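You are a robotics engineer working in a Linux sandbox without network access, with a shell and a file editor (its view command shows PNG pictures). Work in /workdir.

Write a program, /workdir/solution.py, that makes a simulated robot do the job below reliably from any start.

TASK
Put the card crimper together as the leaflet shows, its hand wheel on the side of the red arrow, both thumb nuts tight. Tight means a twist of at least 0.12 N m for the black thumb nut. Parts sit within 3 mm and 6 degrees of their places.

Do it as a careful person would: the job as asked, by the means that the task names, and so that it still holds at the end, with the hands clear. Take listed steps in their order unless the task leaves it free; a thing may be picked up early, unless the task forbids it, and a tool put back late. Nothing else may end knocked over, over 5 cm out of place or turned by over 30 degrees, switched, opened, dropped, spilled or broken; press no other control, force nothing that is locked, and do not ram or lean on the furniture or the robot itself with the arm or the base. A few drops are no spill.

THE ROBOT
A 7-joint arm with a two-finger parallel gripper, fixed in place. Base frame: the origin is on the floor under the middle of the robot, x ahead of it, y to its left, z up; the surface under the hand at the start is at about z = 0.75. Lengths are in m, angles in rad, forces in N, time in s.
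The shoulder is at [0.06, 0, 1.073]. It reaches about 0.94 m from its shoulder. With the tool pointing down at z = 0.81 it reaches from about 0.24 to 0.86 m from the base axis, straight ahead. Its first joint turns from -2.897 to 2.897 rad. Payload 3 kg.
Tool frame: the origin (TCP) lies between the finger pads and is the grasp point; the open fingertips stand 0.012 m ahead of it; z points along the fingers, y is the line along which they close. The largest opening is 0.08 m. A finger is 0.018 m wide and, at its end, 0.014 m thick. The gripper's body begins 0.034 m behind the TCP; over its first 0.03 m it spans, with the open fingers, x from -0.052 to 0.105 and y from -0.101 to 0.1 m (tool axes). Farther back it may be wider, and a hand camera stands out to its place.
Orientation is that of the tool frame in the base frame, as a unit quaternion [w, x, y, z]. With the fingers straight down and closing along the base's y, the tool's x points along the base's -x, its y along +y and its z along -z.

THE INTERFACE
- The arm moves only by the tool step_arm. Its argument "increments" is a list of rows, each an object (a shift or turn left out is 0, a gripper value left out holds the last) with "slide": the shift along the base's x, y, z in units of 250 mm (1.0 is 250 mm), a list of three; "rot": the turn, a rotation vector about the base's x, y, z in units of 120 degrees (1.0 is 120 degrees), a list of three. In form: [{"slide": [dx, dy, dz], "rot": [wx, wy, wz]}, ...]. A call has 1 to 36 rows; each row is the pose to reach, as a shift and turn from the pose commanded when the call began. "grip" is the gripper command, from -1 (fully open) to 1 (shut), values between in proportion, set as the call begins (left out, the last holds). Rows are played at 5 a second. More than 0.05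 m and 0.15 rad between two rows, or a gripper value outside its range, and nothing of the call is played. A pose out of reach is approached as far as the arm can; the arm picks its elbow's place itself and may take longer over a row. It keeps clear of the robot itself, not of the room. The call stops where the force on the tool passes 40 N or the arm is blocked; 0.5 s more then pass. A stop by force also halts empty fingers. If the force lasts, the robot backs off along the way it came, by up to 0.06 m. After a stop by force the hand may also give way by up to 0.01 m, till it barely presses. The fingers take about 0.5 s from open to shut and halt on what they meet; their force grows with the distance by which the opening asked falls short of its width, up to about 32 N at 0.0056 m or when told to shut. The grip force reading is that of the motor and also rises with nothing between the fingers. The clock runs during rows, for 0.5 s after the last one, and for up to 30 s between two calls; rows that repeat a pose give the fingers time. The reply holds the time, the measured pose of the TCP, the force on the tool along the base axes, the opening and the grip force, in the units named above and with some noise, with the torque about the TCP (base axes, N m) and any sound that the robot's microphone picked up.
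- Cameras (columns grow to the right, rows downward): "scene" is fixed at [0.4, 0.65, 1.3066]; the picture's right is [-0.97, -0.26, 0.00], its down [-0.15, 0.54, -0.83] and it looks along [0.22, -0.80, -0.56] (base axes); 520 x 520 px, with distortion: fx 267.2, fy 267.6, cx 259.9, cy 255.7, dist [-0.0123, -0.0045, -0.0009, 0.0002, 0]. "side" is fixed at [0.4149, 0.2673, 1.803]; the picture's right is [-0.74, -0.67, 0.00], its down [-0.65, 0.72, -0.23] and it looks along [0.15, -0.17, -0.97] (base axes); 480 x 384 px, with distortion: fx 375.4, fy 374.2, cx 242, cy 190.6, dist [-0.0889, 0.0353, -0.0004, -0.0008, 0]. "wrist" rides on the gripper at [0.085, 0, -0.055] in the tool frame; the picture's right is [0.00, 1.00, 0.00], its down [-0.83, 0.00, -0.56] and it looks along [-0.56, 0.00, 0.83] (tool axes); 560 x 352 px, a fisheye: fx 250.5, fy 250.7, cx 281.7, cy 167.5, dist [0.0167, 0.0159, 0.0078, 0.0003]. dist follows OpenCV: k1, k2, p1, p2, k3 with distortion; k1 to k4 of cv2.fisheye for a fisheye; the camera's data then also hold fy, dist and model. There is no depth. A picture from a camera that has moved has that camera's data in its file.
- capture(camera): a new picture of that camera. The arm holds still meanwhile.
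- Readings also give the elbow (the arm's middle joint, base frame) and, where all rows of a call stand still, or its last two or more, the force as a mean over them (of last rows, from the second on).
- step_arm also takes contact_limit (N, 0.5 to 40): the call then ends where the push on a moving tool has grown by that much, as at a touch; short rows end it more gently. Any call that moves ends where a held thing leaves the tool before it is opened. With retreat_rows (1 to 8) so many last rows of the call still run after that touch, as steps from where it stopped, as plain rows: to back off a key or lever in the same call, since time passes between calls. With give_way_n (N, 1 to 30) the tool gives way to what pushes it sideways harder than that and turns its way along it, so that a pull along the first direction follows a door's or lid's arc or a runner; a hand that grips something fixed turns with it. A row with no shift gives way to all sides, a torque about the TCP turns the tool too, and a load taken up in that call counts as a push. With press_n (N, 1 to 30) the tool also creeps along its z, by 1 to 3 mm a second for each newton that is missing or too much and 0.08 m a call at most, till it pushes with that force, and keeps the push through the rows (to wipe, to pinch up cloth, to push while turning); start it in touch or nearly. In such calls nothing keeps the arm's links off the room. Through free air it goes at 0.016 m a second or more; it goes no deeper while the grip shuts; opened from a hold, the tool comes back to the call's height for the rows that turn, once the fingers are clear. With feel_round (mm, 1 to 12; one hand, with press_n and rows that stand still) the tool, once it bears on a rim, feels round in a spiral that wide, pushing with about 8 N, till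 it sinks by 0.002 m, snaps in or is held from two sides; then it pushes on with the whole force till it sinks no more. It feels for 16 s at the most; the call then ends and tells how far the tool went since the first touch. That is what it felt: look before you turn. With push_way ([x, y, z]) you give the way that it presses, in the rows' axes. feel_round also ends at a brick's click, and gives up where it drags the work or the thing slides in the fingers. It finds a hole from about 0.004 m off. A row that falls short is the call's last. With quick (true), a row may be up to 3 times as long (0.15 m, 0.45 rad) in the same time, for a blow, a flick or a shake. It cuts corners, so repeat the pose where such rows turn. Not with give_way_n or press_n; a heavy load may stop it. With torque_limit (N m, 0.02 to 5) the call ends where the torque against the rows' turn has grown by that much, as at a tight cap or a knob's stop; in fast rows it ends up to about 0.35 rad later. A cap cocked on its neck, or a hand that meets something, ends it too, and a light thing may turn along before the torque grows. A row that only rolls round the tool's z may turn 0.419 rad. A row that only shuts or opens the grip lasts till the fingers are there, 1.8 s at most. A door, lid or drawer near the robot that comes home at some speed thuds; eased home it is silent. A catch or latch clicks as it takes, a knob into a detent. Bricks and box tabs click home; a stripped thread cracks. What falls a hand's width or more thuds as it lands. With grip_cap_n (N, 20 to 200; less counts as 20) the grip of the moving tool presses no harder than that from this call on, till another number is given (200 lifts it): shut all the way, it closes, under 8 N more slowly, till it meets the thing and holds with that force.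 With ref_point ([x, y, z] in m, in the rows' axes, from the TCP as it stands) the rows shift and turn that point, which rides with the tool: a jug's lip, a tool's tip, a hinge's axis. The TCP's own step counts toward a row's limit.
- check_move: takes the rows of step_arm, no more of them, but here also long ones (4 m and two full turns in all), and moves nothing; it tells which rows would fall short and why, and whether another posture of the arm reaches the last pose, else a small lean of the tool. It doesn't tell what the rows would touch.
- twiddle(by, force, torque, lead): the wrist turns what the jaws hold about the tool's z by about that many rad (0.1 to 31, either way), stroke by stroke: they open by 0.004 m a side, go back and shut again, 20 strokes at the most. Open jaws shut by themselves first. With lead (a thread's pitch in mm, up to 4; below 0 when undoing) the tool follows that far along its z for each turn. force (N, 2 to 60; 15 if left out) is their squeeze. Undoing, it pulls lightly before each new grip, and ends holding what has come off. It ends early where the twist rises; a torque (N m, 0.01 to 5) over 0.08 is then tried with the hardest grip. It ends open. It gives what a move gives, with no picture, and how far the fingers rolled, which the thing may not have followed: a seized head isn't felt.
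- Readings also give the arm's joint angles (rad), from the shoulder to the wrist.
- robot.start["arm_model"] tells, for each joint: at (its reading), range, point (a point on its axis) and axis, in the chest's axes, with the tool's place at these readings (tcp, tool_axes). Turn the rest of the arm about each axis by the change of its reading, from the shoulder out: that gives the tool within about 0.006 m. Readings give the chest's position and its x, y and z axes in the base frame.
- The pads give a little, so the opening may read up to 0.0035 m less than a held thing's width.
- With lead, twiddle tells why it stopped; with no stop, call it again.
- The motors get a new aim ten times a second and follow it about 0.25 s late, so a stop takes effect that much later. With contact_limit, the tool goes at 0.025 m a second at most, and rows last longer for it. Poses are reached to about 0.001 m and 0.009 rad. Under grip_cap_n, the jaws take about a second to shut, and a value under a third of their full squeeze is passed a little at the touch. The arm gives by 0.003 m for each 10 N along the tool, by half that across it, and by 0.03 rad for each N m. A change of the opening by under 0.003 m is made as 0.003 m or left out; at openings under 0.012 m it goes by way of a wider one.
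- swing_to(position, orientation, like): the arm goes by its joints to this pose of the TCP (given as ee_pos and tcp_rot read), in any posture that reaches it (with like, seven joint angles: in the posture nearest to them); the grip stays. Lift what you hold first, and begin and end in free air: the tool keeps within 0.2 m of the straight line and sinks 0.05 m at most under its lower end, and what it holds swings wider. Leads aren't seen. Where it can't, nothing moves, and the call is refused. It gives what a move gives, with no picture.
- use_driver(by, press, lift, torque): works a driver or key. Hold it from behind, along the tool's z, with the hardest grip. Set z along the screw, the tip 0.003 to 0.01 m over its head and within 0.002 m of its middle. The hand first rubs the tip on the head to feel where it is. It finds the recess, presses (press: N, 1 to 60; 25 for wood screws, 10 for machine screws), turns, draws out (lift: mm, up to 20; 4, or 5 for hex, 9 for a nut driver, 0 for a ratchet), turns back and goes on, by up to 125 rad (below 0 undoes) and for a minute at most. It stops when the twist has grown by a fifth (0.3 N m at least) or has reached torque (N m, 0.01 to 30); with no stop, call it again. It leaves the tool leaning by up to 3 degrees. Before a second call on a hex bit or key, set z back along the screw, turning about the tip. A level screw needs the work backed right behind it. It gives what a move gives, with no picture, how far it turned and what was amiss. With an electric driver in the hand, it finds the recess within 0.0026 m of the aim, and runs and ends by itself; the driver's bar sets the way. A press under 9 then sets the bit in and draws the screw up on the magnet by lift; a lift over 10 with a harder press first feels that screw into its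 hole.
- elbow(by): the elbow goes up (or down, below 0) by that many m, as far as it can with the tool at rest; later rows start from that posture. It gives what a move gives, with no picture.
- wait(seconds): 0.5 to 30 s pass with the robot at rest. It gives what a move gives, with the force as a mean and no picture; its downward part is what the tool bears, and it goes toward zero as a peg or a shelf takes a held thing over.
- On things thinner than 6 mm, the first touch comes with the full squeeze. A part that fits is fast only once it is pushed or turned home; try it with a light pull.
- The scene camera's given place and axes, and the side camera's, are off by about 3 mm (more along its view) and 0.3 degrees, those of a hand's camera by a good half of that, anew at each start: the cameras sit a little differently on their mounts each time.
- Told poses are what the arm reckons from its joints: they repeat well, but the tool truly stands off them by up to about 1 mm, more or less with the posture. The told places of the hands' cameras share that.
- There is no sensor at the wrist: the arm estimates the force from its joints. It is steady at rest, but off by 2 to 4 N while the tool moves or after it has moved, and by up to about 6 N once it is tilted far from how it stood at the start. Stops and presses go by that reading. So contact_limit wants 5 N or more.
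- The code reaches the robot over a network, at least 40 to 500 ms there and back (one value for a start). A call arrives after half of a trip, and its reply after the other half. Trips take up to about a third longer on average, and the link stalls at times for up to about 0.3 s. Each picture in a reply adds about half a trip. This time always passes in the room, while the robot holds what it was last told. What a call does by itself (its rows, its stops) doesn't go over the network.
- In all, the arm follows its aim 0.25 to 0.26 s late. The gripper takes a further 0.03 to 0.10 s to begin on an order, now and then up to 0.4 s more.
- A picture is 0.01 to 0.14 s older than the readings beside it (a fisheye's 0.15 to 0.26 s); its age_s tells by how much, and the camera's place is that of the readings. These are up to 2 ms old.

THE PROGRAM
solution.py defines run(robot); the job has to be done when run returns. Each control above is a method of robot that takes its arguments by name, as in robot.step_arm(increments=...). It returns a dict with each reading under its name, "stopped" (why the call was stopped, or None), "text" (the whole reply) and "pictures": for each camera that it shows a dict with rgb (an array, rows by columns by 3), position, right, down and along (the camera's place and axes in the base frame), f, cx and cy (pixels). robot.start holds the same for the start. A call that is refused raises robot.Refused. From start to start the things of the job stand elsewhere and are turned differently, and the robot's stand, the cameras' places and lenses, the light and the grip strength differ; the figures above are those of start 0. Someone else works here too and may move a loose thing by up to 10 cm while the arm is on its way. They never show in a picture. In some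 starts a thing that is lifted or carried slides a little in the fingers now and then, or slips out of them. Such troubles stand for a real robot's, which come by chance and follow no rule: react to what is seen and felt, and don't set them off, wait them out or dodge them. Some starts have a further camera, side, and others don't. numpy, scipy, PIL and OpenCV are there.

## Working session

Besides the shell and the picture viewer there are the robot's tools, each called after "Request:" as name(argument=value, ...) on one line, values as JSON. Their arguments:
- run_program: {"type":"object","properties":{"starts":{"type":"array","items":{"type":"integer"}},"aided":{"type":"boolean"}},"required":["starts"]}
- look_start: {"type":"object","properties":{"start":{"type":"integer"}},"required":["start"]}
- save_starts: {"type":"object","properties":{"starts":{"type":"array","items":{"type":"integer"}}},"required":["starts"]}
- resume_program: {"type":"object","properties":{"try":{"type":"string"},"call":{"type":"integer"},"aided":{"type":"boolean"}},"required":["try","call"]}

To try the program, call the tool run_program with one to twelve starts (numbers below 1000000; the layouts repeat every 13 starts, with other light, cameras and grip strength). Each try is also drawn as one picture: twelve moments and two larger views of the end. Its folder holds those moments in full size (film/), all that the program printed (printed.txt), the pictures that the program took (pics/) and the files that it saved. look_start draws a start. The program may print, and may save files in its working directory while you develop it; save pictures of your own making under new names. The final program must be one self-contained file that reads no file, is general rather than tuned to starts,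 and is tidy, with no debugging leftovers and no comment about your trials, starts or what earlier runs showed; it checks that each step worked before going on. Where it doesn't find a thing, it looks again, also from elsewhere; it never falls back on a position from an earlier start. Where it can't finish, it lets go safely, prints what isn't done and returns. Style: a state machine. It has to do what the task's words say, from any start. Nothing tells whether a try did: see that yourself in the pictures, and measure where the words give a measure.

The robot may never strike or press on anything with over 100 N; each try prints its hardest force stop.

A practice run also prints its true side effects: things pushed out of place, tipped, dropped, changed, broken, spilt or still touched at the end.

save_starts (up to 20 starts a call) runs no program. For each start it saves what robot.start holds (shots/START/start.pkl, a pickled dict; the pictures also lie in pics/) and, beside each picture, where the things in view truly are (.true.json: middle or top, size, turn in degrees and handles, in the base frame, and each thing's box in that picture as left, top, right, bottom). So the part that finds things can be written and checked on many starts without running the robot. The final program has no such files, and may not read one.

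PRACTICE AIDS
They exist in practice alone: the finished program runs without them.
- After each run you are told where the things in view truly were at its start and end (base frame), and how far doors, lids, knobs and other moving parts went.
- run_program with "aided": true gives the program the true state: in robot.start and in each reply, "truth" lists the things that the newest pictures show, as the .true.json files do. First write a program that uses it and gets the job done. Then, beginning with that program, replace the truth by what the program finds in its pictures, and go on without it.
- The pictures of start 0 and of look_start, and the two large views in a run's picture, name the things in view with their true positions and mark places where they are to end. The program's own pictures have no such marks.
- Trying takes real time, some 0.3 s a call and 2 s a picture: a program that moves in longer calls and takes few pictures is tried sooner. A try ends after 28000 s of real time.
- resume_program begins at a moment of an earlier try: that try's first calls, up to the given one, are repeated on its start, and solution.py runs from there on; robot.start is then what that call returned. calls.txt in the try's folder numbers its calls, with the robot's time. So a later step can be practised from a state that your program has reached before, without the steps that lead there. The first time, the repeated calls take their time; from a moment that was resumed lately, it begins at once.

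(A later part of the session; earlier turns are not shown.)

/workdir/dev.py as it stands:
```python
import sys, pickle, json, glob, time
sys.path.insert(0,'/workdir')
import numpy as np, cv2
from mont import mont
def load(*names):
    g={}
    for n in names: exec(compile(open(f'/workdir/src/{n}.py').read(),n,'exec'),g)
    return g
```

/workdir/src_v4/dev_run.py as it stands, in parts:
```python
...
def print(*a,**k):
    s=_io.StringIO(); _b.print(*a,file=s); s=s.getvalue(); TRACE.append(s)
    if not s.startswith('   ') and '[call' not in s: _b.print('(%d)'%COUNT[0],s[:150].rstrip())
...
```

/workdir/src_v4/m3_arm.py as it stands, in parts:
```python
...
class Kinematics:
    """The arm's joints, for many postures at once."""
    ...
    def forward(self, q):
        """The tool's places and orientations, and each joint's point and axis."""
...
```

Request:
run_program(starts=[0,1,2,3,4,5,6,7,8,9,10,11], aided=true)

```text
start 0: the program ran to its end; ended at 1633 s after 686 calls; force stops 0; side effects: crimper driver was dropped, not set down; crimper block0 was dropped, not set down; crimper idler was dropped, not set down; picture: runs/021_start0/film.png
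truly, at the start (base frame, m): crimper frame middle [0.638, 0.068, 0.82], turned -9.0 degrees; hand wheel roller middle [0.758, 0.336, 0.785], turned -99.0 degrees; plain roller middle [0.619, 0.357, 0.774], turned -10.0 degrees; brass pressure block middle [0.685, -0.277, 0.773], turned 71.0 degrees; brass pressure block middle [0.723, -0.125, 0.773], turned -106.0 degrees; crimper bridge middle [0.778, -0.213, 0.771], turned -92.0 degrees; black thumb nut middle [0.626, -0.221, 0.758], turned 98.0 degrees; black thumb nut middle [0.659, -0.055, 0.758], turned -74.0 degrees
truly, at the end (base frame, m): crimper frame middle [0.638, 0.068, 0.82], turned -9.0 degrees; hand wheel roller middle [0.649, 0.067, 0.794], turned -9.0 degrees; plain roller middle [0.639, 0.067, 0.83], turned 171.0 degrees; brass pressure block middle [0.569, 0.079, 0.851], turned -9.0 degrees; brass pressure block middle [0.707, 0.056, 0.851], turned -9.0 degrees; crimper bridge middle [0.637, 0.067, 0.871], turned 171.0 degrees; black thumb nut middle [0.71, 0.075, 0.885], turned 5.0 degrees; black thumb nut middle [0.566, 0.061, 0.885], turned 123.0 degrees; crimper leaflet middle [0.929, 0.185, 0.883], turned -91.0 degrees; roller cradle middle [0.717, 0.344, 0.769], turned -99.0 degrees; bridge board middle [0.738, -0.211, 0.758], turned -92.0 degrees
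(53) FORCED DROP hand wheel roller 24 28 [ 10. 109. 168.]
(55) align: dropped
(132) FORCED DROP plain roller 17 25 [-13. 149. 138.]
(134) align: dropped
(208) FORCED DROP brass block 18 23 [151. -37. 149.]
(210) align: dropped
(314) FORCED DROP brass block 32 35 [ 25. -18. 166.]
(316) align: dropped
(424) FORCED DROP bridge 20 27 [  49. -119.  135.]
(426) align: dropped
(525) FORCED DROP thumb nut 21 32 [ 125. -112.  122.]
(527) align: dropped
(616) FORCED DROP thumb nut 25 26 [-143.  -62.  167.]
(618) align: dropped
(686) The crimper is together and both thumb nuts are tight.

start 1: the program ran to its end; ended at 2451 s after 1028 calls; force stops 0; side effects: crimper bridge was dropped, not set down; crimper block1 was dropped, not set down; picture: runs/021_start1/film.png
truly, at the start (base frame, m): crimper frame middle [0.474, -0.396, 0.82], turned -66.0 degrees; hand wheel roller middle [0.811, -0.214, 0.776], turned -8.0 degrees; plain roller middle [0.7, -0.113, 0.776], turned -128.0 degrees; brass pressure block middle [0.339, -0.549, 0.773], turned -140.0 degrees; brass pressure block middle [0.319, -0.591, 0.773], turned 140.0 degrees; crimper bridge middle [0.383, -0.626, 0.771], turned -132.0 degrees; black thumb nut middle [0.377, -0.506, 0.766], turned -132.0 degrees; black thumb nut middle [0.239, -0.594, 0.762], turned -175.0 degrees; bridge board middle [0.353, -0.6, 0.758], turned -132.0 degrees
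truly, at the end (base frame, m): crimper frame middle [0.473, -0.395, 0.82], turned -67.0 degrees; hand wheel roller middle [0.477, -0.405, 0.794], turned -67.0 degrees; plain roller middle [0.474, -0.395, 0.83], turned 113.0 degrees; brass pressure block middle [0.501, -0.46, 0.85], turned -67.0 degrees; brass pressure block middle [0.446, -0.331, 0.851], turned -67.0 degrees; crimper bridge middle [0.474, -0.396, 0.87], turned 113.0 degrees; black thumb nut middle [0.428, -0.339, 0.885], turned -74.0 degrees; black thumb nut middle [0.518, -0.452, 0.885], turned 62.0 degrees; crimper leaflet middle [0.638, -0.66, 0.883], turned -138.0 degrees; bridge board middle [0.354, -0.6, 0.758], turned -132.0 degrees; roller cradle middle [0.721, -0.188, 0.769], turned -142.0 degrees
(54) align: stopped in row 5: the held thing left the tool; the commanded pose is now the measured one
(97) pick: the hand wheel roller has slipped out
(172) FORCED DROP plain roller 20 31 [-47. 177. 132.]
(174) align: dropped
(255) examine: the brass block is not where it was seen
(298) FORCED DROP brass block 15 26 [ 147. -100.  121.]
(300) align: dropped
(413) FORCED DROP brass block 27 29 [ 20.  -7. 170.]
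(415) align: dropped
(472) set_down: stopped in row 10: the held thing left the tool; the commanded pose is now the measured one
(536) align: stopped in row 6: the held thing left the tool; the commanded pose is now the measured one
(626) FORCED DROP bridge 41 53 [ 39. -99. 147.]
(628) align: dropped
(714) FORCED DROP thumb nut 11 20 [ 19. -37. 150.]
(716) align: dropped
(804) pick: the thumb nut has moved
(840) pick: the thumb nut has moved
(916) set_down: stopped in row 3: the held thing left the tool; the commanded pose is now the measured one
(959) align: stopped in row 15: the held thing left the tool; the commanded pose is now the measured one
(1028) The crimper is together and both thumb nuts are tight.

start 2: the program ran to its end; ended at 1326 s after 507 calls; force stops 0; side effects: none; picture: runs/021_start2/film.png
truly, at the start (base frame, m): crimper frame middle [0.64, 0.005, 0.82], turned -151.0 degrees; hand wheel roller middle [0.752, 0.358, 0.776], turned 47.0 degrees; plain roller middle [0.627, 0.309, 0.785], turned -92.0 degrees; brass pressure block middle [0.577, -0.259, 0.765], turned -82.0 degrees; brass pressure block middle [0.623, -0.248, 0.773], turned -82.0 degrees; crimper bridge middle [0.708, -0.22, 0.771], turned -90.0 degrees; black thumb nut middle [0.607, -0.142, 0.766], turned -135.0 degrees; black thumb nut middle [0.623, -0.305, 0.766], turned -90.0 degrees
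truly, at the end (base frame, m): crimper frame middle [0.64, 0.006, 0.82], turned -151.0 degrees; hand wheel roller middle [0.63, 0.0, 0.794], turned -150.0 degrees; plain roller middle [0.64, 0.005, 0.83], turned -151.0 degrees; brass pressure block middle [0.701, 0.041, 0.851], turned -151.0 degrees; brass pressure block middle [0.579, -0.029, 0.851], turned 29.0 degrees; crimper bridge middle [0.64, 0.007, 0.871], turned -151.0 degrees; black thumb nut middle [0.588, -0.045, 0.885], turned -144.0 degrees; black thumb nut middle [0.691, 0.057, 0.885], turned -100.0 degrees; bridge board middle [0.668, -0.22, 0.758], turned -90.0 degrees; crimper leaflet middle [0.924, 0.005, 0.883], turned -92.0 degrees
(166) FORCED DROP brass block 22 29 [ 46.  52. 153.]
(168) align: dropped
(348) FORCED DROP thumb nut 9 17 [ 64. 104. 113.]
(350) align: dropped
(424) FORCED DROP thumb nut 19 30 [ 32. 142. 122.]
(426) align: dropped
(507) The crimper is together and both thumb nuts are tight.

start 3: the program ran to its end; ended at 2446 s after 1198 calls; force stops 0; side effects: crimper block0 was dropped, not set down; crimper idler was dropped, not set down; crimper bridge was dropped, not set down; crimper driver was dropped, not set down; picture: runs/021_start3/film.png
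truly, at the start (base frame, m): crimper frame middle [0.671, 0.196, 0.82], turned 91.0 degrees; hand wheel roller middle [0.721, 0.463, 0.785], turned -80.0 degrees; plain roller middle [0.598, 0.476, 0.776], turned 155.0 degrees; brass pressure block middle [0.568, -0.031, 0.759], turned -94.0 degrees; brass pressure block middle [0.668, -0.172, 0.773], turned 147.0 degrees; crimper bridge middle [0.727, -0.078, 0.771], turned -92.0 degrees; black thumb nut middle [0.684, 0.052, 0.758], turned 178.0 degrees; black thumb nut middle [0.648, 0.056, 0.763], turned -9.0 degrees; bridge board middle [0.687, -0.077, 0.758], turned -92.0 degrees
truly, at the end (base frame, m): crimper frame middle [0.671, 0.196, 0.82], turned 91.0 degrees; hand wheel roller middle [0.67, 0.207, 0.794], turned 91.0 degrees; plain roller middle [0.672, 0.197, 0.829], turned -89.0 degrees; brass pressure block middle [0.672, 0.127, 0.851], turned 91.0 degrees; brass pressure block middle [0.67, 0.267, 0.85], turned -89.0 degrees; crimper bridge middle [0.67, 0.196, 0.87], turned -89.0 degrees; black thumb nut middle [0.659, 0.151, 0.884], turned 93.0 degrees; black thumb nut middle [0.651, 0.266, 0.885], turned -120.0 degrees; crimper leaflet middle [0.933, 0.172, 0.883], turned -91.0 degrees; roller cradle middle [0.68, 0.458, 0.769], turned -80.0 degrees; bridge board middle [0.687, -0.078, 0.758], turned -91.0 degrees
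(55) FORCED DROP hand wheel roller 40 41 [  1. -85. 182.]
(57) align: dropped
(100) set_down: stopped in row 4: the held thing left the tool; the commanded pose is now the measured one
(174) FORCED DROP plain roller 20 39 [133.  61. 140.]
(176) align: dropped
(233) align: stopped in row 4: the held thing left the tool; the commanded pose is now the measured one
(337) set_down: stopped in row 19: the held thing left the tool; the commanded pose is now the measured one
(419) FORCED DROP brass block 25 27 [-166.    3.  168.]
(421) align: dropped
(525) pick: the bridge has slipped out
(568) FORCED DROP bridge 20 29 [-88. -87. 144.]
(570) align: dropped
(662) set_down: stopped in row 8: the held thing left the tool; the commanded pose is now the measured one
(718) FORCED DROP thumb nut 27 33 [-45.  12. 160.]
(720) align: dropped
(824) examine: the thumb nut is not where it was seen
(859) examine: the thumb nut is not where it was seen
(906) examine: the thumb nut is not where it was seen
(939) examine: the thumb nut is not where it was seen
(973) examine: the thumb nut is not where it was seen
(1021) examine: the thumb nut is not where it was seen
(1054) examine: the thumb nut is not where it was seen
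(1088) examine: the thumb nut is not where it was seen
(1135) examine: the thumb nut is not where it was seen
(1169) examine: the thumb nut is not where it was seen
(1197) choose: no thumb nut is to be seen
(1198) Not done: fitting a thumb nut, the last check of the thumb nuts

start 4: the program ran to its end; ended at 1716 s after 801 calls; force stops 0; side effects: none; picture: runs/021_start4/film.png
truly, at the start (base frame, m): crimper frame middle [0.565, 0.007, 0.82], turned 169.0 degrees; hand wheel roller middle [0.8, 0.203, 0.771], turned -84.0 degrees; plain roller middle [0.564, 0.244, 0.773], turned 32.0 degrees; brass pressure block middle [0.703, -0.391, 0.765], turned -52.0 degrees; brass pressure block middle [0.61, -0.204, 0.773], turned 114.0 degrees; crimper bridge middle [0.71, -0.249, 0.771], turned -94.0 degrees; black thumb nut middle [0.596, -0.254, 0.766], turned -67.0 degrees; black thumb nut middle [0.616, -0.301, 0.766], turned 80.0 degrees; bridge board middle [0.67, -0.247, 0.758], turned -94.0 degrees; roller cradle middle [0.667, 0.216, 0.769], turned -90.0 degrees; crimper leaflet middle [0.917, -0.062, 0.883], turned -91.0 degrees
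truly, at the end (base frame, m): crimper frame middle [0.565, 0.007, 0.82], turned 169.0 degrees; hand wheel roller middle [0.555, 0.009, 0.794], turned 169.0 degrees; plain roller middle [0.164, 0.131, 0.063], turned 113.0 degrees; brass pressure block middle [0.703, -0.391, 0.765], turned -52.0 degrees; brass pressure block middle [0.61, -0.204, 0.773], turned 114.0 degrees; crimper bridge middle [0.71, -0.249, 0.771], turned -94.0 degrees; black thumb nut middle [0.596, -0.254, 0.766], turned -67.0 degrees; black thumb nut middle [0.616, -0.301, 0.766], turned 80.0 degrees; roller cradle middle [0.676, 0.217, 0.769], turned -89.0 degrees; bridge board middle [0.67, -0.247, 0.758], turned -94.0 degrees; crimper leaflet middle [0.917, -0.062, 0.883], turned -91.0 degrees
(84) FORCED DROP plain roller 16 35 [  21. -168.  107.]
(86) align: dropped
(121) examine: the plain roller is not where it was seen
(155) examine: the plain roller is not where it was seen
(202) examine: the plain roller is not where it was seen
(237) examine: the plain roller is not where it was seen
(272) examine: the plain roller is not where it was seen
(319) examine: the plain roller is not where it was seen
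(347) choose: no plain roller is to be seen
(382) examine: the plain roller is not where it was seen
(423) choose: no plain roller is to be seen
(457) examine: the plain roller is not where it was seen
(486) choose: no plain roller is to be seen
(533) examine: the plain roller is not where it was seen
(561) choose: no plain roller is to be seen
(595) examine: the plain roller is not where it was seen
(643) examine: the plain roller is not where it was seen
(672) choose: no plain roller is to be seen
(701) choose: no plain roller is to be seen
(742) choose: no plain roller is to be seen
(771) choose: no plain roller is to be seen
(800) choose: no plain roller is to be seen
(801) Not done: fitting the plain roller, fitting a brass block, fitting a brass block, fitting the bridge, fitting a thumb nut, fitting a thumb nut, the la

start 5: the program ran to its end; ended at 1655 s after 683 calls; force stops 0; side effects: none; picture: runs/021_start5/film.png
truly, at the start (base frame, m): crimper frame middle [0.476, 0.608, 0.82], turned 62.0 degrees; hand wheel roller middle [0.318, 0.842, 0.785], turned -67.0 degrees; plain roller middle [0.223, 0.786, 0.776], turned -100.0 degrees; brass pressure block middle [0.579, 0.337, 0.762], turned 40.0 degrees; brass pressure block middle [0.596, 0.424, 0.773], turned -137.0 degrees; crimper bridge middle [0.656, 0.486, 0.771], turned -45.0 degrees; black thumb nut middle [0.56, 0.498, 0.766], turned -164.0 degrees; black thumb nut middle [0.661, 0.385, 0.766], turned 79.0 degrees
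truly, at the end (base frame, m): crimper frame middle [0.457, 0.578, 0.82], turned 62.0 degrees; hand wheel roller middle [0.462, 0.587, 0.794], turned 61.0 degrees; plain roller middle [0.456, 0.577, 0.83], turned -118.0 degrees; brass pressure block middle [0.424, 0.516, 0.851], turned 62.0 degrees; brass pressure block middle [0.49, 0.639, 0.851], turned 62.0 degrees; crimper bridge middle [0.457, 0.578, 0.871], turned -119.0 degrees; black thumb nut middle [0.44, 0.507, 0.885], turned 77.0 degrees; black thumb nut middle [0.473, 0.648, 0.885], turned 127.0 degrees; crimper leaflet middle [0.642, 0.803, 0.883], turned -44.0 degrees; bridge board middle [0.629, 0.458, 0.758], turned -45.0 degrees; roller cradle middle [0.278, 0.826, 0.769], turned -67.0 degrees
(153) align: stopped in row 3: the held thing left the tool; the commanded pose is now the measured one
(244) FORCED DROP brass block 14 23 [-155.  -69.  122.]
(246) align: dropped
(337) FORCED DROP bridge 11 24 [  11. -159.  100.]
(339) align: dropped
(426) FORCED DROP thumb nut 22 23 [ 48. -62. 167.]
(428) align: dropped
(520) set_down: stopped in row 16: the held thing left the tool; the commanded pose is now the measured one
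(601) FORCED DROP thumb nut 10 23 [-131. -199.   90.]
(603) align: dropped
(683) The crimper is together and both thumb nuts are tight.

start 6: the program ran to its end; ended at 1697 s after 714 calls; force stops 1, the hardest at 40 N; side effects: crimper driver was dropped, not set down; crimper block1 was dropped, not set down; crimper bridge was dropped, not set down; picture: runs/021_start6/film.png
truly, at the start (base frame, m): crimper frame middle [0.57, 0.005, 0.82], turned -15.0 degrees; hand wheel roller middle [0.725, 0.233, 0.785], turned -96.0 degrees; plain roller middle [0.642, 0.252, 0.785], turned -96.0 degrees; brass pressure block middle [0.701, -0.151, 0.765], turned 1.0 degrees; brass pressure block middle [0.645, -0.309, 0.773], turned 18.0 degrees; crimper bridge middle [0.712, -0.312, 0.771], turned -111.0 degrees; black thumb nut middle [0.662, -0.203, 0.766], turned -111.0 degrees; black thumb nut middle [0.574, -0.312, 0.76], turned 139.0 degrees
truly, at the end (base frame, m): crimper frame middle [0.57, 0.006, 0.82], turned -15.0 degrees; hand wheel roller middle [0.581, 0.003, 0.794], turned -15.0 degrees; plain roller middle [0.57, 0.005, 0.83], turned -15.0 degrees; brass pressure block middle [0.637, -0.013, 0.851], turned 165.0 degrees; brass pressure block middle [0.502, 0.024, 0.851], turned 165.0 degrees; crimper bridge middle [0.569, 0.005, 0.871], turned 165.0 degrees; black thumb nut middle [0.642, 0.006, 0.885], turned 168.0 degrees; black thumb nut middle [0.497, 0.006, 0.885], turned -102.0 degrees; crimper leaflet middle [0.915, -0.039, 0.883], turned -92.0 degrees; roller cradle middle [0.683, 0.238, 0.769], turned -96.0 degrees; bridge board middle [0.675, -0.298, 0.758], turned -111.0 degrees
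(54) FORCED DROP hand wheel roller 21 24 [  9. 102. 171.]
(56) align: dropped
(194) FORCED DROP brass block 30 33 [ 28. -15. 165.]
(196) align: dropped
(288) FORCED DROP bridge 24 30 [  44. -109.  142.]
(290) align: dropped
(429) FORCED DROP thumb nut 27 31 [ 29. -45. 153.]
(431) align: dropped
(474) set_down: stopped in row 3: the arm was blocked (forearm on something outside); the commanded pose is now the measured one
(515) pick: stopped in row 24: the force on the tool passed its limit at 40 N (the readings are from after the stop); the commanded pose is now the measured
(572) set_down: stopped in row 3: the arm was blocked (forearm on something outside); the commanded pose is now the measured one
(622) set_down: stopped in row 3: the arm was blocked (forearm on something outside); the commanded pose is now the measured one
(714) The crimper is together and both thumb nuts are tight.

start 7: the program ran to its end; ended at 1753 s after 743 calls; force stops 0; side effects: crimper idler was dropped, not set down; crimper bridge was dropped, not set down; crimper driver was dropped, not set down; picture: runs/021_start7/film.png
truly, at the start (base frame, m): crimper frame middle [0.422, 0.475, 0.82], turned -21.0 degrees; hand wheel roller middle [0.329, 0.765, 0.785], turned -57.0 degrees; plain roller middle [0.116, 0.663, 0.768], turned -64.0 degrees; brass pressure block middle [0.676, 0.305, 0.773], turned -54.0 degrees; brass pressure block middle [0.622, 0.262, 0.765], turned 32.0 degrees; crimper bridge middle [0.722, 0.37, 0.771], turned -51.0 degrees; black thumb nut middle [0.607, 0.325, 0.766], turned -51.0 degrees; black thumb nut middle [0.729, 0.269, 0.766], turned 32.0 degrees
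truly, at the end (base frame, m): crimper frame middle [0.422, 0.475, 0.82], turned -21.0 degrees; hand wheel roller middle [0.433, 0.47, 0.794], turned -21.0 degrees; plain roller middle [0.421, 0.474, 0.829], turned -21.0 degrees; brass pressure block middle [0.486, 0.45, 0.851], turned 159.0 degrees; brass pressure block middle [0.356, 0.5, 0.85], turned 159.0 degrees; crimper bridge middle [0.422, 0.475, 0.87], turned -21.0 degrees; black thumb nut middle [0.494, 0.467, 0.885], turned 40.0 degrees; black thumb nut middle [0.35, 0.482, 0.885], turned -97.0 degrees; crimper leaflet middle [0.627, 0.745, 0.883], turned -44.0 degrees; bridge board middle [0.694, 0.342, 0.758], turned -51.0 degrees
(53) FORCED DROP hand wheel roller 27 28 [ -0.  85. 182.]
(55) align: dropped
(130) FORCED DROP plain roller 31 36 [-42.  93. 160.]
(132) align: dropped
(175) pick: the plain roller has slipped out
(280) FORCED DROP brass block 19 21 [163.  -2. 167.]
(282) align: dropped
(404) FORCED DROP bridge 26 33 [ 63.  82. 164.]
(406) align: dropped
(499) FORCED DROP thumb nut 22 45 [152. -65. 113.]
(501) align: dropped
(590) FORCED DROP thumb nut 25 36 [117. -15. 161.]
(592) align: dropped
(635) set_down: stopped in row 12: the held thing left the tool; the commanded pose is now the measured one
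(743) The crimper is together and both thumb nuts are tight.

start 8: the program ran to its end; ended at 1453 s after 564 calls; force stops 0; side effects: none; picture: runs/021_start8/film.png
truly, at the start (base frame, m): crimper frame middle [0.669, 0.202, 0.82], turned -114.0 degrees; hand wheel roller middle [0.725, 0.451, 0.785], turned -94.0 degrees; plain roller middle [0.594, 0.511, 0.775], turned -180.0 degrees; brass pressure block middle [0.739, -0.188, 0.765], turned -59.0 degrees; brass pressure block middle [0.652, -0.11, 0.773], turned 37.0 degrees; crimper bridge middle [0.708, -0.07, 0.771], turned -90.0 degrees; black thumb nut middle [0.608, 0.055, 0.763], turned 174.0 degrees; black thumb nut middle [0.575, -0.052, 0.76], turned 3.0 degrees
truly, at the end (base frame, m): crimper frame middle [0.669, 0.202, 0.82], turned -114.0 degrees; hand wheel roller middle [0.664, 0.193, 0.794], turned -114.0 degrees; plain roller middle [0.669, 0.202, 0.829], turned 66.0 degrees; brass pressure block middle [0.697, 0.267, 0.851], turned 66.0 degrees; brass pressure block middle [0.64, 0.139, 0.85], turned -114.0 degrees; crimper bridge middle [0.668, 0.203, 0.87], turned 66.0 degrees; black thumb nut middle [0.68, 0.274, 0.885], turned -179.0 degrees; black thumb nut middle [0.658, 0.131, 0.885], turned 31.0 degrees; bridge board middle [0.667, -0.07, 0.758], turned -90.0 degrees; crimper leaflet middle [0.917, 0.267, 0.883], turned -87.0 degrees; roller cradle middle [0.683, 0.455, 0.769], turned -94.0 degrees
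(84) FORCED DROP plain roller 15 29 [-126. -123.  118.]
(86) align: dropped
(160) FORCED DROP brass block 15 22 [192.  39. 136.]
(162) align: dropped
(315) FORCED DROP thumb nut 17 20 [160.  58. 152.]
(317) align: dropped
(440) FORCED DROP thumb nut 15 26 [112.  34. 165.]
(442) align: dropped
(564) The crimper is together and both thumb nuts are tight.

start 9: the program ran to its end; ended at 2165 s after 1002 calls; force stops 0; side effects: none; picture: runs/021_start9/film.png
truly, at the start (base frame, m): crimper frame middle [0.61, 0.05, 0.82], turned -98.0 degrees; hand wheel roller middle [0.721, 0.346, 0.785], turned -81.0 degrees; plain roller middle [0.637, 0.344, 0.785], turned -81.0 degrees; brass pressure block middle [0.546, -0.221, 0.759], turned -94.0 degrees; brass pressure block middle [0.645, -0.256, 0.773], turned 155.0 degrees; crimper bridge middle [0.708, -0.22, 0.771], turned -90.0 degrees; black thumb nut middle [0.639, -0.132, 0.766], turned -96.0 degrees; black thumb nut middle [0.579, -0.308, 0.76], turned 134.0 degrees; bridge board middle [0.668, -0.22, 0.758], turned -90.0 degrees
truly, at the end (base frame, m): crimper frame middle [0.61, 0.05, 0.82], turned -98.0 degrees; hand wheel roller middle [0.609, 0.039, 0.794], turned -98.0 degrees; plain roller middle [0.61, 0.05, 0.83], turned -98.0 degrees; brass pressure block middle [0.619, 0.119, 0.851], turned -97.0 degrees; brass pressure block middle [0.601, -0.019, 0.851], turned 83.0 degrees; crimper bridge middle [0.696, 0.028, 0.755], turned -97.0 degrees; black thumb nut middle [0.608, -0.241, 0.766], turned -156.0 degrees; black thumb nut middle [0.579, -0.308, 0.76], turned 134.0 degrees; crimper leaflet middle [0.877, -0.007, 0.883], turned -92.0 degrees; bridge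 board middle [0.668, -0.22, 0.758], turned -90.0 degrees; roller cradle middle [0.68, 0.341, 0.769], turned -81.0 degrees
(114) FORCED DROP brass block 12 21 [214.  37. 120.]
(116) align: dropped
(240) FORCED DROP bridge 26 28 [ 10.  88. 159.]
(242) align: dropped
(302) choose: the hand has no room to take the bridge
(350) choose: the hand has no room to take the bridge
(386) choose: the hand has no room to take the bridge
(422) choose: the hand has no room to take the bridge
(470) choose: the hand has no room to take the bridge
(506) choose: the hand has no room to take the bridge
(540) choose: the hand has no room to take the bridge
(587) choose: the hand has no room to take the bridge
(621) choose: the hand has no room to take the bridge
(655) choose: the hand has no room to take the bridge
(702) choose: the hand has no room to take the bridge
(736) choose: the hand has no room to take the bridge
(770) choose: the hand has no room to take the bridge
(817) choose: the hand has no room to take the bridge
(851) choose: the hand has no room to take the bridge
(885) choose: the hand has no room to take the bridge
(932) choose: the hand has no room to take the bridge
(966) choose: the hand has no room to take the bridge
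(1000) choose: the hand has no room to take the bridge
(1002) Not done: fitting the bridge, fitting a thumb nut, fitting a thumb nut, the last check of the thumb nuts

start 10: the program ran to its end; ended at 2921 s after 1200 calls; force stops 0; side effects: crimper nut1 on the floor; picture: runs/021_start10/film.png
truly, at the start (base frame, m): crimper frame middle [0.545, 0.117, 0.82], turned 91.0 degrees; hand wheel roller middle [0.714, 0.413, 0.785], turned -94.0 degrees; plain roller middle [0.631, 0.43, 0.785], turned -94.0 degrees; brass pressure block middle [0.587, -0.137, 0.773], turned 141.0 degrees; brass pressure block middle [0.762, -0.113, 0.765], turned 78.0 degrees; crimper bridge middle [0.702, -0.138, 0.771], turned -89.0 degrees; black thumb nut middle [0.638, -0.022, 0.761], turned 19.0 degrees; black thumb nut middle [0.62, -0.188, 0.766], turned -129.0 degrees; bridge board middle [0.662, -0.139, 0.758], turned -89.0 degrees
truly, at the end (base frame, m): crimper frame middle [0.545, 0.117, 0.82], turned 91.0 degrees; hand wheel roller middle [0.545, 0.128, 0.794], turned 91.0 degrees; plain roller middle [0.545, 0.117, 0.83], turned -89.0 degrees; brass pressure block middle [0.543, 0.187, 0.851], turned -88.0 degrees; brass pressure block middle [0.546, 0.047, 0.851], turned -89.0 degrees; crimper bridge middle [0.545, 0.118, 0.871], turned -89.0 degrees; black thumb nut middle [0.524, 0.187, 0.885], turned 94.0 degrees; black thumb nut middle [0.041, 0.307, 0.008], turned 52.0 degrees; bridge board middle [0.662, -0.139, 0.758], turned -90.0 degrees; crimper leaflet middle [0.925, 0.097, 0.883], turned -88.0 degrees; roller cradle middle [0.672, 0.417, 0.769], turned -94.0 degrees
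(116) FORCED DROP brass block 24 27 [-33.  -6. 170.]
(118) align: dropped
(305) FORCED DROP brass block 25 26 [-155.    0.  173.]
(307) align: dropped
(397) FORCED DROP bridge 16 29 [-112. -129.  118.]
(399) align: dropped
(524) FORCED DROP thumb nut 42 56 [-32.  33. 148.]
(526) align: dropped
(611) examine: the thumb nut is not where it was seen
(645) examine: the thumb nut is not where it was seen
(691) examine: the thumb nut is not where it was seen
(725) examine: the thumb nut is not where it was seen
(759) examine: the thumb nut is not where it was seen
(805) examine: the thumb nut is not where it was seen
(840) choose: the hand has no room to take the thumb nut
(875) examine: the thumb nut is not where it was seen
(922) examine: the thumb nut is not where it was seen
(956) examine: the thumb nut is not where it was seen
(990) examine: the thumb nut is not where it was seen
(1037) examine: the thumb nut is not where it was seen
(1067) examine: the camera can't be brought to the place
(1095) choose: no thumb nut is to be seen
(1136) choose: no thumb nut is to be seen
(1170) examine: the thumb nut is not where it was seen
(1199) examine: the camera can't be brought to the place
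(1200) Not done: fitting a thumb nut, the last check of the thumb nuts

start 11: the program ran to its end; ended at 1339 s after 510 calls; force stops 0; side effects: none; picture: runs/021_start11/film.png
truly, at the start (base frame, m): crimper frame middle [0.609, 0.1, 0.82], turned 102.0 degrees; hand wheel roller middle [0.708, 0.39, 0.785], turned -89.0 degrees; plain roller middle [0.623, 0.399, 0.785], turned -89.0 degrees; brass pressure block middle [0.546, -0.155, 0.759], turned 69.0 degrees; brass pressure block middle [0.681, -0.322, 0.759], turned 10.0 degrees; crimper bridge middle [0.707, -0.173, 0.771], turned -92.0 degrees; black thumb nut middle [0.629, -0.144, 0.766], turned -165.0 degrees; black thumb nut middle [0.589, -0.254, 0.766], turned -122.0 degrees; bridge board middle [0.667, -0.172, 0.758], turned -92.0 degrees
truly, at the end (base frame, m): crimper frame middle [0.609, 0.1, 0.82], turned 102.0 degrees; hand wheel roller middle [0.607, 0.11, 0.794], turned 101.0 degrees; plain roller middle [0.608, 0.1, 0.83], turned -78.0 degrees; brass pressure block middle [0.623, 0.031, 0.851], turned 102.0 degrees; brass pressure block middle [0.594, 0.169, 0.851], turned -78.0 degrees; crimper bridge middle [0.608, 0.1, 0.871], turned -78.0 degrees; black thumb nut middle [0.576, 0.165, 0.885], turned 138.0 degrees; black thumb nut middle [0.642, 0.036, 0.885], turned 11.0 degrees; roller cradle middle [0.665, 0.39, 0.769], turned -89.0 degrees; crimper leaflet middle [0.882, -0.015, 0.883], turned -94.0 degrees
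(135) FORCED DROP brass block 26 38 [-137.   15.  135.]
(137) align: dropped
(311) FORCED DROP thumb nut 26 35 [-84.  48. 148.]
(313) align: dropped
(409) FORCED DROP thumb nut 18 20 [-55.  65. 159.]
(411) align: dropped
(510) The crimper is together and both thumb nuts are tight.
```

```bash
cd /workdir; grep -n "" runs/021_start6/trace.txt | awk -F: '$1>=200' | cut -c1-230 | grep -v "fittings\|board\|found" | head -130
```

```text
200:   gap 0.0559 [-3.1 -1.3  7. ]
201:ALIGN [call 365, t 738, cpu 125] [-0.87  0.52  0.44  2.25 -0.48  0.46 -1.11]
202:   hold 0 [0.73 0.67 0.68] [-0.08  0.06 -0.13  0.3  -0.17  0.11]
203:   hold 0 [0.79 0.76 0.76] [-0.01  0.05  0.06  0.6  -1.07  0.29]
204:   frame 0.54 True [-0.17 -0.47 -0.04  0.68 -0.2   0.18]
205:   hold 0 [0.8  0.77 0.77] [ 0.   -0.    0.02 -1.11 -0.2   0.11]
206:   frame 0.49 True [ 0.03  0.03 -0.02  0.88 -0.61 -0.52]
207:INSERT [call 372, t 750, cpu 126] [-1.12  0.33  1.12  2.34 -0.45  0.72 -2.54]
208:   lowered True 0.2 [ 0.1 -1.7 -0.9]
209:RELEASE [call 376, t 758, cpu 126] 
210:VERIFY [call 378, t 761, cpu 126] 
211:   frame 0.8 True [-0.35  0.01 -0.2  -2.61  1.3   2.29]
212:   over [0.79, 0.74]
213:   verify 0.79 [ 0.19 -0.37 -0.36] 1.5
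214:CHOOSE [call 385, t 776, cpu 127] 
215:EXAMINE [call 385, t 776, cpu 127] 
216:   examine thumb nut 0.84 [ 661.57 -203.17  765.95] [-0. -0.  1.]
217:   plan 0.0 False [0. 0. 7.] [ 0.  0. -1.] 0.043 [0.64 0.01 0.88]
218:PICK [call 391, t 786, cpu 130] [-0.75  0.66  0.48  1.8  -0.46  0.86 -0.39]
219:   last look 0.81 [0.56 0.03 0.12 0.88 2.43 0.01]
220:   gap 0.0263 [-1.9 -2.3  2.9]
221:ALIGN [call 398, t 801, cpu 130] [-1.04  0.87  0.78  1.82 -0.83  0.82 -2.34]
222:   hold 0 [0.81 0.78 0.78] [-0.02  0.05 -0.17 -0.43 -1.21 -0.01]
223:   hold 0 [0.76 0.72 0.72] [ 0.08  0.02 -0.08 -0.59 -0.61 -0.  ]
224:   frame 0.68 True [ 0.1  -0.45  0.05 -0.97  0.26 -0.19]
225:   hold 0 [0.75 0.72 0.71] [ 0.08  0.01 -0.06 -0.35 -0.55 -0.01]
226:   frame 0.68 True [-0.13  0.22  0.01  0.31  0.29 -0.46]
227:INSERT [call 405, t 813, cpu 131] [-0.75  0.44  0.79  2.07 -0.44  0.81 -0.74]
228:   lowered True 6.7 [-3.1 -0.5  3.3]
229:SCREW [call 408, t 818, cpu 131] 
230:   twiddled None 18.5 0.8937
231:   twiddled the twist at the wrist rose to the torque asked for 18.727 0.891
232:VERIFY [call 411, t 956, cpu 131] 
233:   frame 0.7 True [-0.18  0.52  0.12 -0.09 -0.81  3.84]
234:   over [0.87, 0.81]
235:   verify 0.87 [ 0.86 -0.39 -1.07] 1.8
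236:CHOOSE [call 416, t 964, cpu 132] 
237:EXAMINE [call 416, t 964, cpu 132] 
238:   examine thumb nut 0.84 [ 574.04 -311.86  758.65] [-0.17  0.06  0.98]
239:   plan 2.05 False [ 0.  0. 11.] [ 0.  0. -1.] 0.043 [0.5  0.01 0.88]
240:PICK [call 421, t 974, cpu 135] [-0.28  0.54 -0.26  1.96  0.12  0.72 -0.76]
241:   last look 0.78 [-0.31  0.38  0.13  1.95  1.3   1.05]
242:   gap 0.0272 [-1.3 -0.6  2.4]
243:ALIGN [call 428, t 990, cpu 135] [-0.79  0.57  0.22  2.14 -0.22  0.28 -2.7 ]
244:FORCED DROP thumb nut 27 31 [ 29. -45. 153.]
245:   [430 step_arm] None ['heard: thud'] {'wrist_force': [-1.9, -4.4, 0.2], 'mean force': [-1.92, -4.44, 0.22], 'ft_torque': [0.58, -0.22, 0.15], 'finger_gap': 0.0472, "joints allow a turn about the tool's z of": [3.665, -2.269]
246:align: dropped
247:RECOVER [call 431, t 996, cpu 135] 
248:OVERVIEW [call 434, t 1000, cpu 135] 
249:   frame 0.51 True [ 0.79  1.01 -0.82  1.56 -0.38 -8.09]
250:CALIBRATE [call 451, t 1021, cpu 136] 
252:    thumb nut 0.77 [586.22 -46.49 773.88]
257:HAUL [call 460, t 1039, cpu 143] 
258:CHOOSE [call 460, t 1039, cpu 143] 
259:EXAMINE [call 460, t 1039, cpu 143] 
260:   examine thumb nut 0.78 [585.71 -46.4  773.38] [-0. -0.  1.]
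261:   plan 3.64 True [ 1.74  1.74 10.22] [-0.58 -0.58 -0.57] 0.033 [ 0.65 -0.2   0.77]
262:PICK [call 465, t 1054, cpu 148] [ 0.16  0.17 -0.27  2.32 -0.01  0.72 -0.71]
263:   last look 0.43 [ 0.14 -0.03  0.08 -0.18 -0.24  0.  ]
264:   gap 0.027 [ 0.4 -2.   1.8]
265:SET_DOWN [call 472, t 1072, cpu 148] 
266:   [474 step_arm] stopped in row 3: the arm was blocked (forearm on something outside); the commanded pose is now the measured one [] {'wrist_force': [-5.8, -0.6, 2.8], 'ft_torque': [-0.09, -0.42, 0.6], 'finger_gap': 0.0269, "
267:set_down: stopped in row 3: the arm was blocked (forearm on something outside); the commanded pose is now the measured one
268:RECOVER [call 474, t 1081, cpu 148] 
269:SET_DOWN [call 475, t 1083, cpu 148] 
270:RECOVER [call 481, t 1099, cpu 148] 
271:OVERVIEW [call 483, t 1104, cpu 148] 
272:   frame 0.56 True [-0.35 -0.49 -1.01 -1.4  -0.34 -3.46]
273:CALIBRATE [call 500, t 1123, cpu 149] 
275:    thumb nut 0.79 [585.81 -46.52 773.86]
280:HAUL [call 509, t 1141, cpu 157] 
281:CHOOSE [call 509, t 1141, cpu 157] 
282:EXAMINE [call 509, t 1141, cpu 157] 
283:   examine thumb nut 0.77 [585.38 -46.23 773.77] [-0. -0.  1.]
284:   plan 3.34 True [ 2.37 -0.64 10.22] [-0.79  0.21 -0.57] 0.037 [ 0.65 -0.2   0.77]
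285:PICK [call 514, t 1157, cpu 162] [ 0.51  0.2  -0.62  2.32  0.09  0.73 -0.78]
286:   [515 step_arm] stopped in row 24: the force on the tool passed its limit at 40 N (the readings are from after the stop); the commanded pose is now the measured one [] {'wrist_force': [-0.5, -1.3, 2.0], 'ft_torque': [-0.31, 
287:pick: stopped in row 24: the force on the tool passed its limit at 40 N (the readings are from after the stop); the commanded pose is now the measured one
288:RECOVER [call 515, t 1167, cpu 162] 
289:SWEEP [call 517, t 1172, cpu 162] 
290:   frame 0.7 True [-0.9   0.36  1.69 -0.82  2.47 -0.1 ]
291:OVERVIEW [call 530, t 1191, cpu 163] 
292:CALIBRATE [call 547, t 1211, cpu 163] 
294:    thumb nut 0.8 [585.82 -46.36 773.61]
299:HAUL [call 557, t 1228, cpu 170] 
300:CHOOSE [call 557, t 1228, cpu 170] 
301:EXAMINE [call 557, t 1228, cpu 170] 
302:   examine thumb nut 0.78 [585.49 -46.47 773.31] [-0. -0.  1.]
303:   plan 3.34 True [ 2.46  0.   10.22] [-0.82  0.   -0.57] 0.037 [ 0.65 -0.2   0.77]
304:PICK [call 563, t 1244, cpu 175] [ 0.77  0.26 -0.87  2.32  0.21  0.73 -0.87]
305:   last look 0.46 [ 0.21 -0.12  0.1  -0.33 -0.18  0.  ]
306:   gap 0.0266 [-0.4 -1.5  0.9]
307:SET_DOWN [call 570, t 1262, cpu 175] 
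308:   [572 step_arm] stopped in row 3: the arm was blocked (forearm on something outside); the commanded pose is now the measured one [] {'wrist_force': [-3.7, -0.3, 1.9], 'ft_torque': [0.22, -0.27, 0.26], 'finger_gap': 0.0266, "
309:set_down: stopped in row 3: the arm was blocked (forearm on something outside); the commanded pose is now the measured one
310:RECOVER [call 572, t 1272, cpu 175] 
311:SET_DOWN [call 573, t 1273, cpu 175] 
312:RECOVER [call 579, t 1289, cpu 176] 
313:OVERVIEW [call 581, t 1294, cpu 176] 
314:   frame 0.68 True [-0.42  0.01 -0.55  0.23 -0.59 -5.28]
315:CALIBRATE [call 598, t 1313, cpu 176] 
317:    thumb nut 0.77 [586.16 -46.59 773.78]
322:HAUL [call 607, t 1331, cpu 183] 
323:CHOOSE [call 607, t 1331, cpu 183] 
324:EXAMINE [call 607, t 1331, cpu 183] 
325:   examine thumb nut 0.73 [586.11 -45.94 773.67] [ 0. -0.  1.]
326:   plan 4.43 True [ 1.23 -2.13 10.22] [-0.41  0.71 -0.57] 0.033 [ 0.65 -0.2   0.77]
327:PICK [call 613, t 1348, cpu 187] [ 0.35  0.18 -0.47  2.33  0.05  0.72 -0.75]
328:   last look 0.39 [-0.05  0.15  0.08 -0.17 -0.19  0.  ]
329:   gap 0.0268 [ 1.1 -0.4  0. ]
330:SET_DOWN [call 620, t 1365, cpu 187] 
331:   [622 step_arm] stopped in row 3: the arm was blocked (forearm on something outside); the commanded pose is now the measured one [] {'wrist_force': [-6.0, -0.6, 3.0], 'ft_torque': [0.04, -0.46, 0.41], 'finger_gap': 0.0268, "
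332:set_down: stopped in row 3: the arm was blocked (forearm on something outside); the commanded pose is now the measured one
333:RECOVER [call 622, t 1374, cpu 187] 
334:SET_DOWN [call 623, t 1376, cpu 187] 
335:RECOVER [call 629, t 1391, cpu 187] 
336:OVERVIEW [call 631, t 1396, cpu 187] 
337:   frame 0.51 True [ 0.2   1.02 -0.86  0.81 -0.2  -5.9 ]
338:CALIBRATE [call 648, t 1416, cpu 188] 
340:    thumb nut 0.79 [586.64 -45.11 773.47]
345:HAUL [call 657, t 1433, cpu 196] 
346:CHOOSE [call 657, t 1433, cpu 196] 
347:EXAMINE [call 657, t 1433, cpu 196] 
348:   examine thumb nut 0.76 [586.54 -45.28 772.41] [-0. -0.  1.]
349:   plan 3.41 True [ 1.23 -2.13 10.22] [-0.41  0.71 -0.57] 0.037 [ 0.65 -0.2   0.77]
350:PICK [call 663, t 1451, cpu 201] [ 0.35  0.18 -0.46  2.32  0.03  0.72 -0.74]
351:   last look 0.4 [-0.02 -0.49  0.09 -0.18 -0.23  0.  ]
352:   gap 0.0256 [ 1.1 -1.4  1.2]
353:SET_DOWN [call 670, t 1470, cpu 201] 
354:   hold 2 [0.39 0.42 0.42] [   2.97    0.05   -3.     -0.31 -173.83   -0.55]
```

View /workdir/runs/021_start6/film.png

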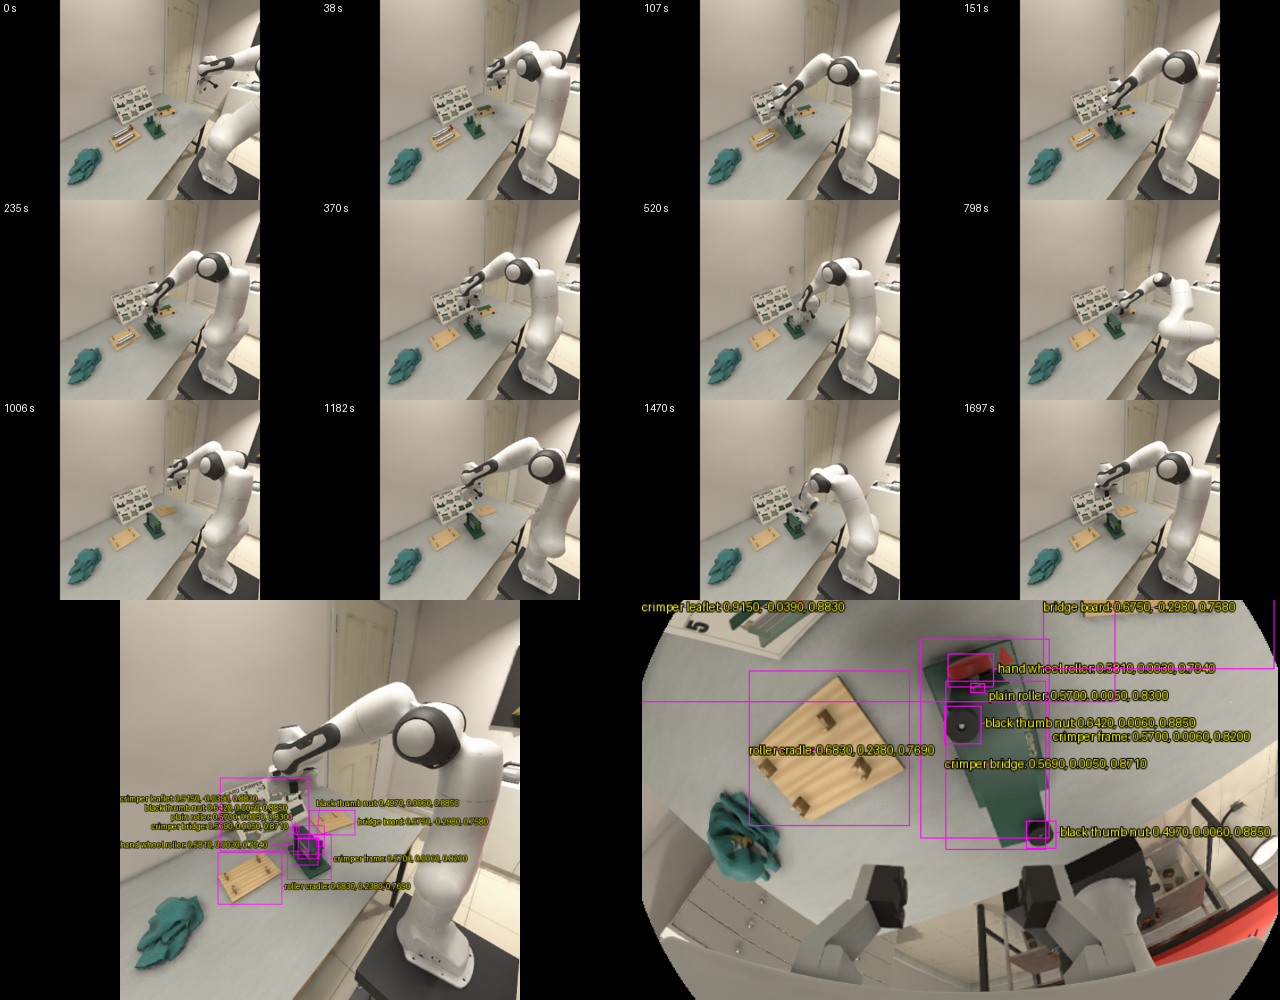

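```bash
cd /workdir && cat > t35.py <<'E'
from rp import *
d=pickle.load(open('runs/021_start6/log.pkl','rb')); K=Kinematics(d['start'])
print(d['start']['arm_model']['range'])
for n in (469,470,474,515,567,572,617,622,667,673,674,675):
    name,kw,r=d['calls'][n-1]
    q=np.array([r['joint angles']]); p,R,pts,ax=K.forward(q)
    print(n,name,r['stopped'] and r['stopped'][:70],'tcp',np.array(r['ee_pos']),'z',R[0][:,2],'y',R[0][:,1]); print('   q',q[0],'elbow',pts[0,3],'j5',pts[0,4],'j6',pts[0,5],'j7',pts[0,6],'ax6',ax[0,5], 'ax5',ax[0,4])
    print('   j6 in tool',R[0].T@(pts[0,5]-p[0])*1000, 'j7',R[0].T@(pts[0,6]-p[0])*1000)
print(d['calls'][514][2]['text'])
print(d['calls'][473][2]['text'])
E
python3 t35.py | cut -c1-400
```

```text
[[-2.86234, 2.86234], [-1.72788, 1.72788], [-2.86234, 2.86234], [0.10472, 3.03687], [-2.86234, 2.86234], [-0.57596, 3.12414], [-3.64774, 2.07694]]
469 step_arm None tcp [ 0.585 -0.049  0.809] z [ 0.134  0.809 -0.572] y [ 0.987 -0.162  0.002]
   q [-0.077  0.599 -0.286  2.079  1.234  1.236  0.48 ] elbow [ 0.301 -0.042  1.29 ] j5 [ 0.525 -0.166  0.992] j6 [ 0.525 -0.166  0.992] j7 [ 0.572 -0.13   0.867] ax6 [0.917 0.117 0.38 ] ax5 [ 0.398 -0.278 -0.874]
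   j6 in tool [  78.033  -40.651 -206.955] j7 [   0.02   -0.04 -100.  ]
470 step_arm None tcp [ 0.586 -0.049  0.784] z [ 0.137  0.803 -0.58 ] y [ 0.986 -0.166  0.002]
   q [-0.084  0.654 -0.272  2.058  1.258  1.213  0.45 ] elbow [ 0.313 -0.044  1.276] j5 [ 0.527 -0.164  0.969] j6 [ 0.527 -0.164  0.969] j7 [ 0.572 -0.129  0.843] ax6 [0.929 0.099 0.356] ax5 [ 0.37  -0.269 -0.889]
   j6 in tool [  79.216  -38.293 -206.955] j7 [   0.02   -0.04 -100.  ]
474 step_arm stopped in row 3: the arm was blocked (forearm on something outside);  tcp [ 0.66  -0.196  0.815] z [-0.508 -0.627 -0.59 ] y [-0.769  0.639 -0.017]
   q [ 0.152  0.967 -0.344  1.407 -0.489  1.388 -0.759] elbow [0.365 0.019 1.189] j5 [ 0.694 -0.056  0.987] j6 [ 0.694 -0.056  0.987] j7 [ 0.711 -0.133  0.874] ax6 [-0.291  0.77  -0.568] ax5 [ 0.704 -0.229 -0.672]
   j6 in tool [  63.828   60.489 -206.955] j7 [   0.02   -0.04 -100.  ]
515 step_arm stopped in row 24: the force on the tool passed its limit at 40 N (the tcp [ 0.586 -0.049  0.851] z [ 0.144  0.806 -0.575] y [ 0.985 -0.174  0.002]
   q [ 0.215  0.565 -0.609  2.112  1.309  1.375  0.51 ] elbow [0.291 0.002 1.304] j5 [ 0.522 -0.165  1.033] j6 [ 0.522 -0.165  1.033] j7 [ 0.572 -0.13   0.909] ax6 [0.907 0.124 0.401] ax5 [ 0.415 -0.411 -0.811]
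   j6 in tool [  76.78   -42.973 -206.955] j7 [   0.02   -0.04 -100.  ]
567 step_arm None tcp [ 0.586 -0.049  0.808] z [ 0.145  0.809 -0.57 ] y [ 0.984 -0.175  0.001]
   q [ 0.302  0.73  -0.702  2.072  1.435  1.457  0.435] elbow [0.322 0.026 1.267] j5 [ 0.527 -0.165  0.991] j6 [ 0.527 -0.165  0.991] j7 [ 0.571 -0.13   0.865] ax6 [0.935 0.078 0.347] ax5 [ 0.339 -0.488 -0.805]
   j6 in tool [  79.781  -37.101 -206.955] j7 [   0.02   -0.04 -100.  ]
572 step_arm stopped in row 3: the arm was blocked (forearm on something outside);  tcp [ 0.656 -0.195  0.833] z [-0.525 -0.624 -0.578] y [-0.76   0.65  -0.011]
   q [ 0.447  1.084 -0.756  1.435 -0.136  1.349 -0.962] elbow [0.362 0.082 1.168] j5 [ 0.691 -0.041  0.993] j6 [ 0.691 -0.041  0.993] j7 [ 0.709 -0.133  0.891] ax6 [-0.121  0.727 -0.675] ax5 [ 0.706 -0.415 -0.574]
   j6 in tool [  50.315   72.111 -206.955] j7 [   0.02   -0.04 -100.  ]
617 step_arm None tcp [ 0.586 -0.049  0.809] z [ 0.12   0.81  -0.574] y [ 0.989 -0.149 -0.004]
   q [ 0.096  0.644 -0.473  2.065  1.3    1.332  0.461] elbow [ 0.311 -0.014  1.282] j5 [ 0.529 -0.165  0.993] j6 [ 0.529 -0.165  0.993] j7 [ 0.574 -0.129  0.867] ax6 [0.925 0.119 0.361] ax5 [ 0.379 -0.367 -0.85 ]
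   j6 in tool [  78.791  -39.162 -206.955] j7 [   0.02   -0.04 -100.  ]
622 step_arm stopped in row 3: the arm was blocked (forearm on something outside);  tcp [ 0.656 -0.196  0.827] z [-0.511 -0.646 -0.567] y [-0.785  0.62   0.002]
   q [ 0.291  0.988 -0.524  1.442 -0.374  1.36  -0.859] elbow [0.362 0.047 1.188] j5 [ 0.689 -0.048  0.992] j6 [ 0.689 -0.048  0.992] j7 [ 0.707 -0.133  0.884] ax6 [-0.247  0.743 -0.622] ax5 [ 0.698 -0.309 -0.646]
   j6 in tool [  57.467   66.557 -206.955] j7 [   0.02   -0.04 -100.  ]
667 step_arm None tcp [ 0.586 -0.047  0.807] z [ 0.255  0.778 -0.574] y [ 0.95  -0.312  0.   ]
   q [ 0.091  0.597 -0.447  2.152  1.433  1.23   0.476] elbow [ 0.301 -0.014  1.293] j5 [ 0.508 -0.154  0.99 ] j6 [ 0.508 -0.154  0.99 ] j7 [ 0.56  -0.126  0.864] ax6 [ 0.926 -0.027  0.376] ax5 [ 0.346 -0.331 -0.878]
   j6 in tool [  78.195  -40.339 -206.955] j7 [   0.02   -0.04 -100.  ]Traceback (most recent call last):
  File "/workdir/t35.py", line 6, in <module>
    q=np.array([r['joint angles']]); p,R,pts,ax=K.forward(q)
                ~^^^^^^^^^^^^^^^^
KeyError: 'joint angles'
```

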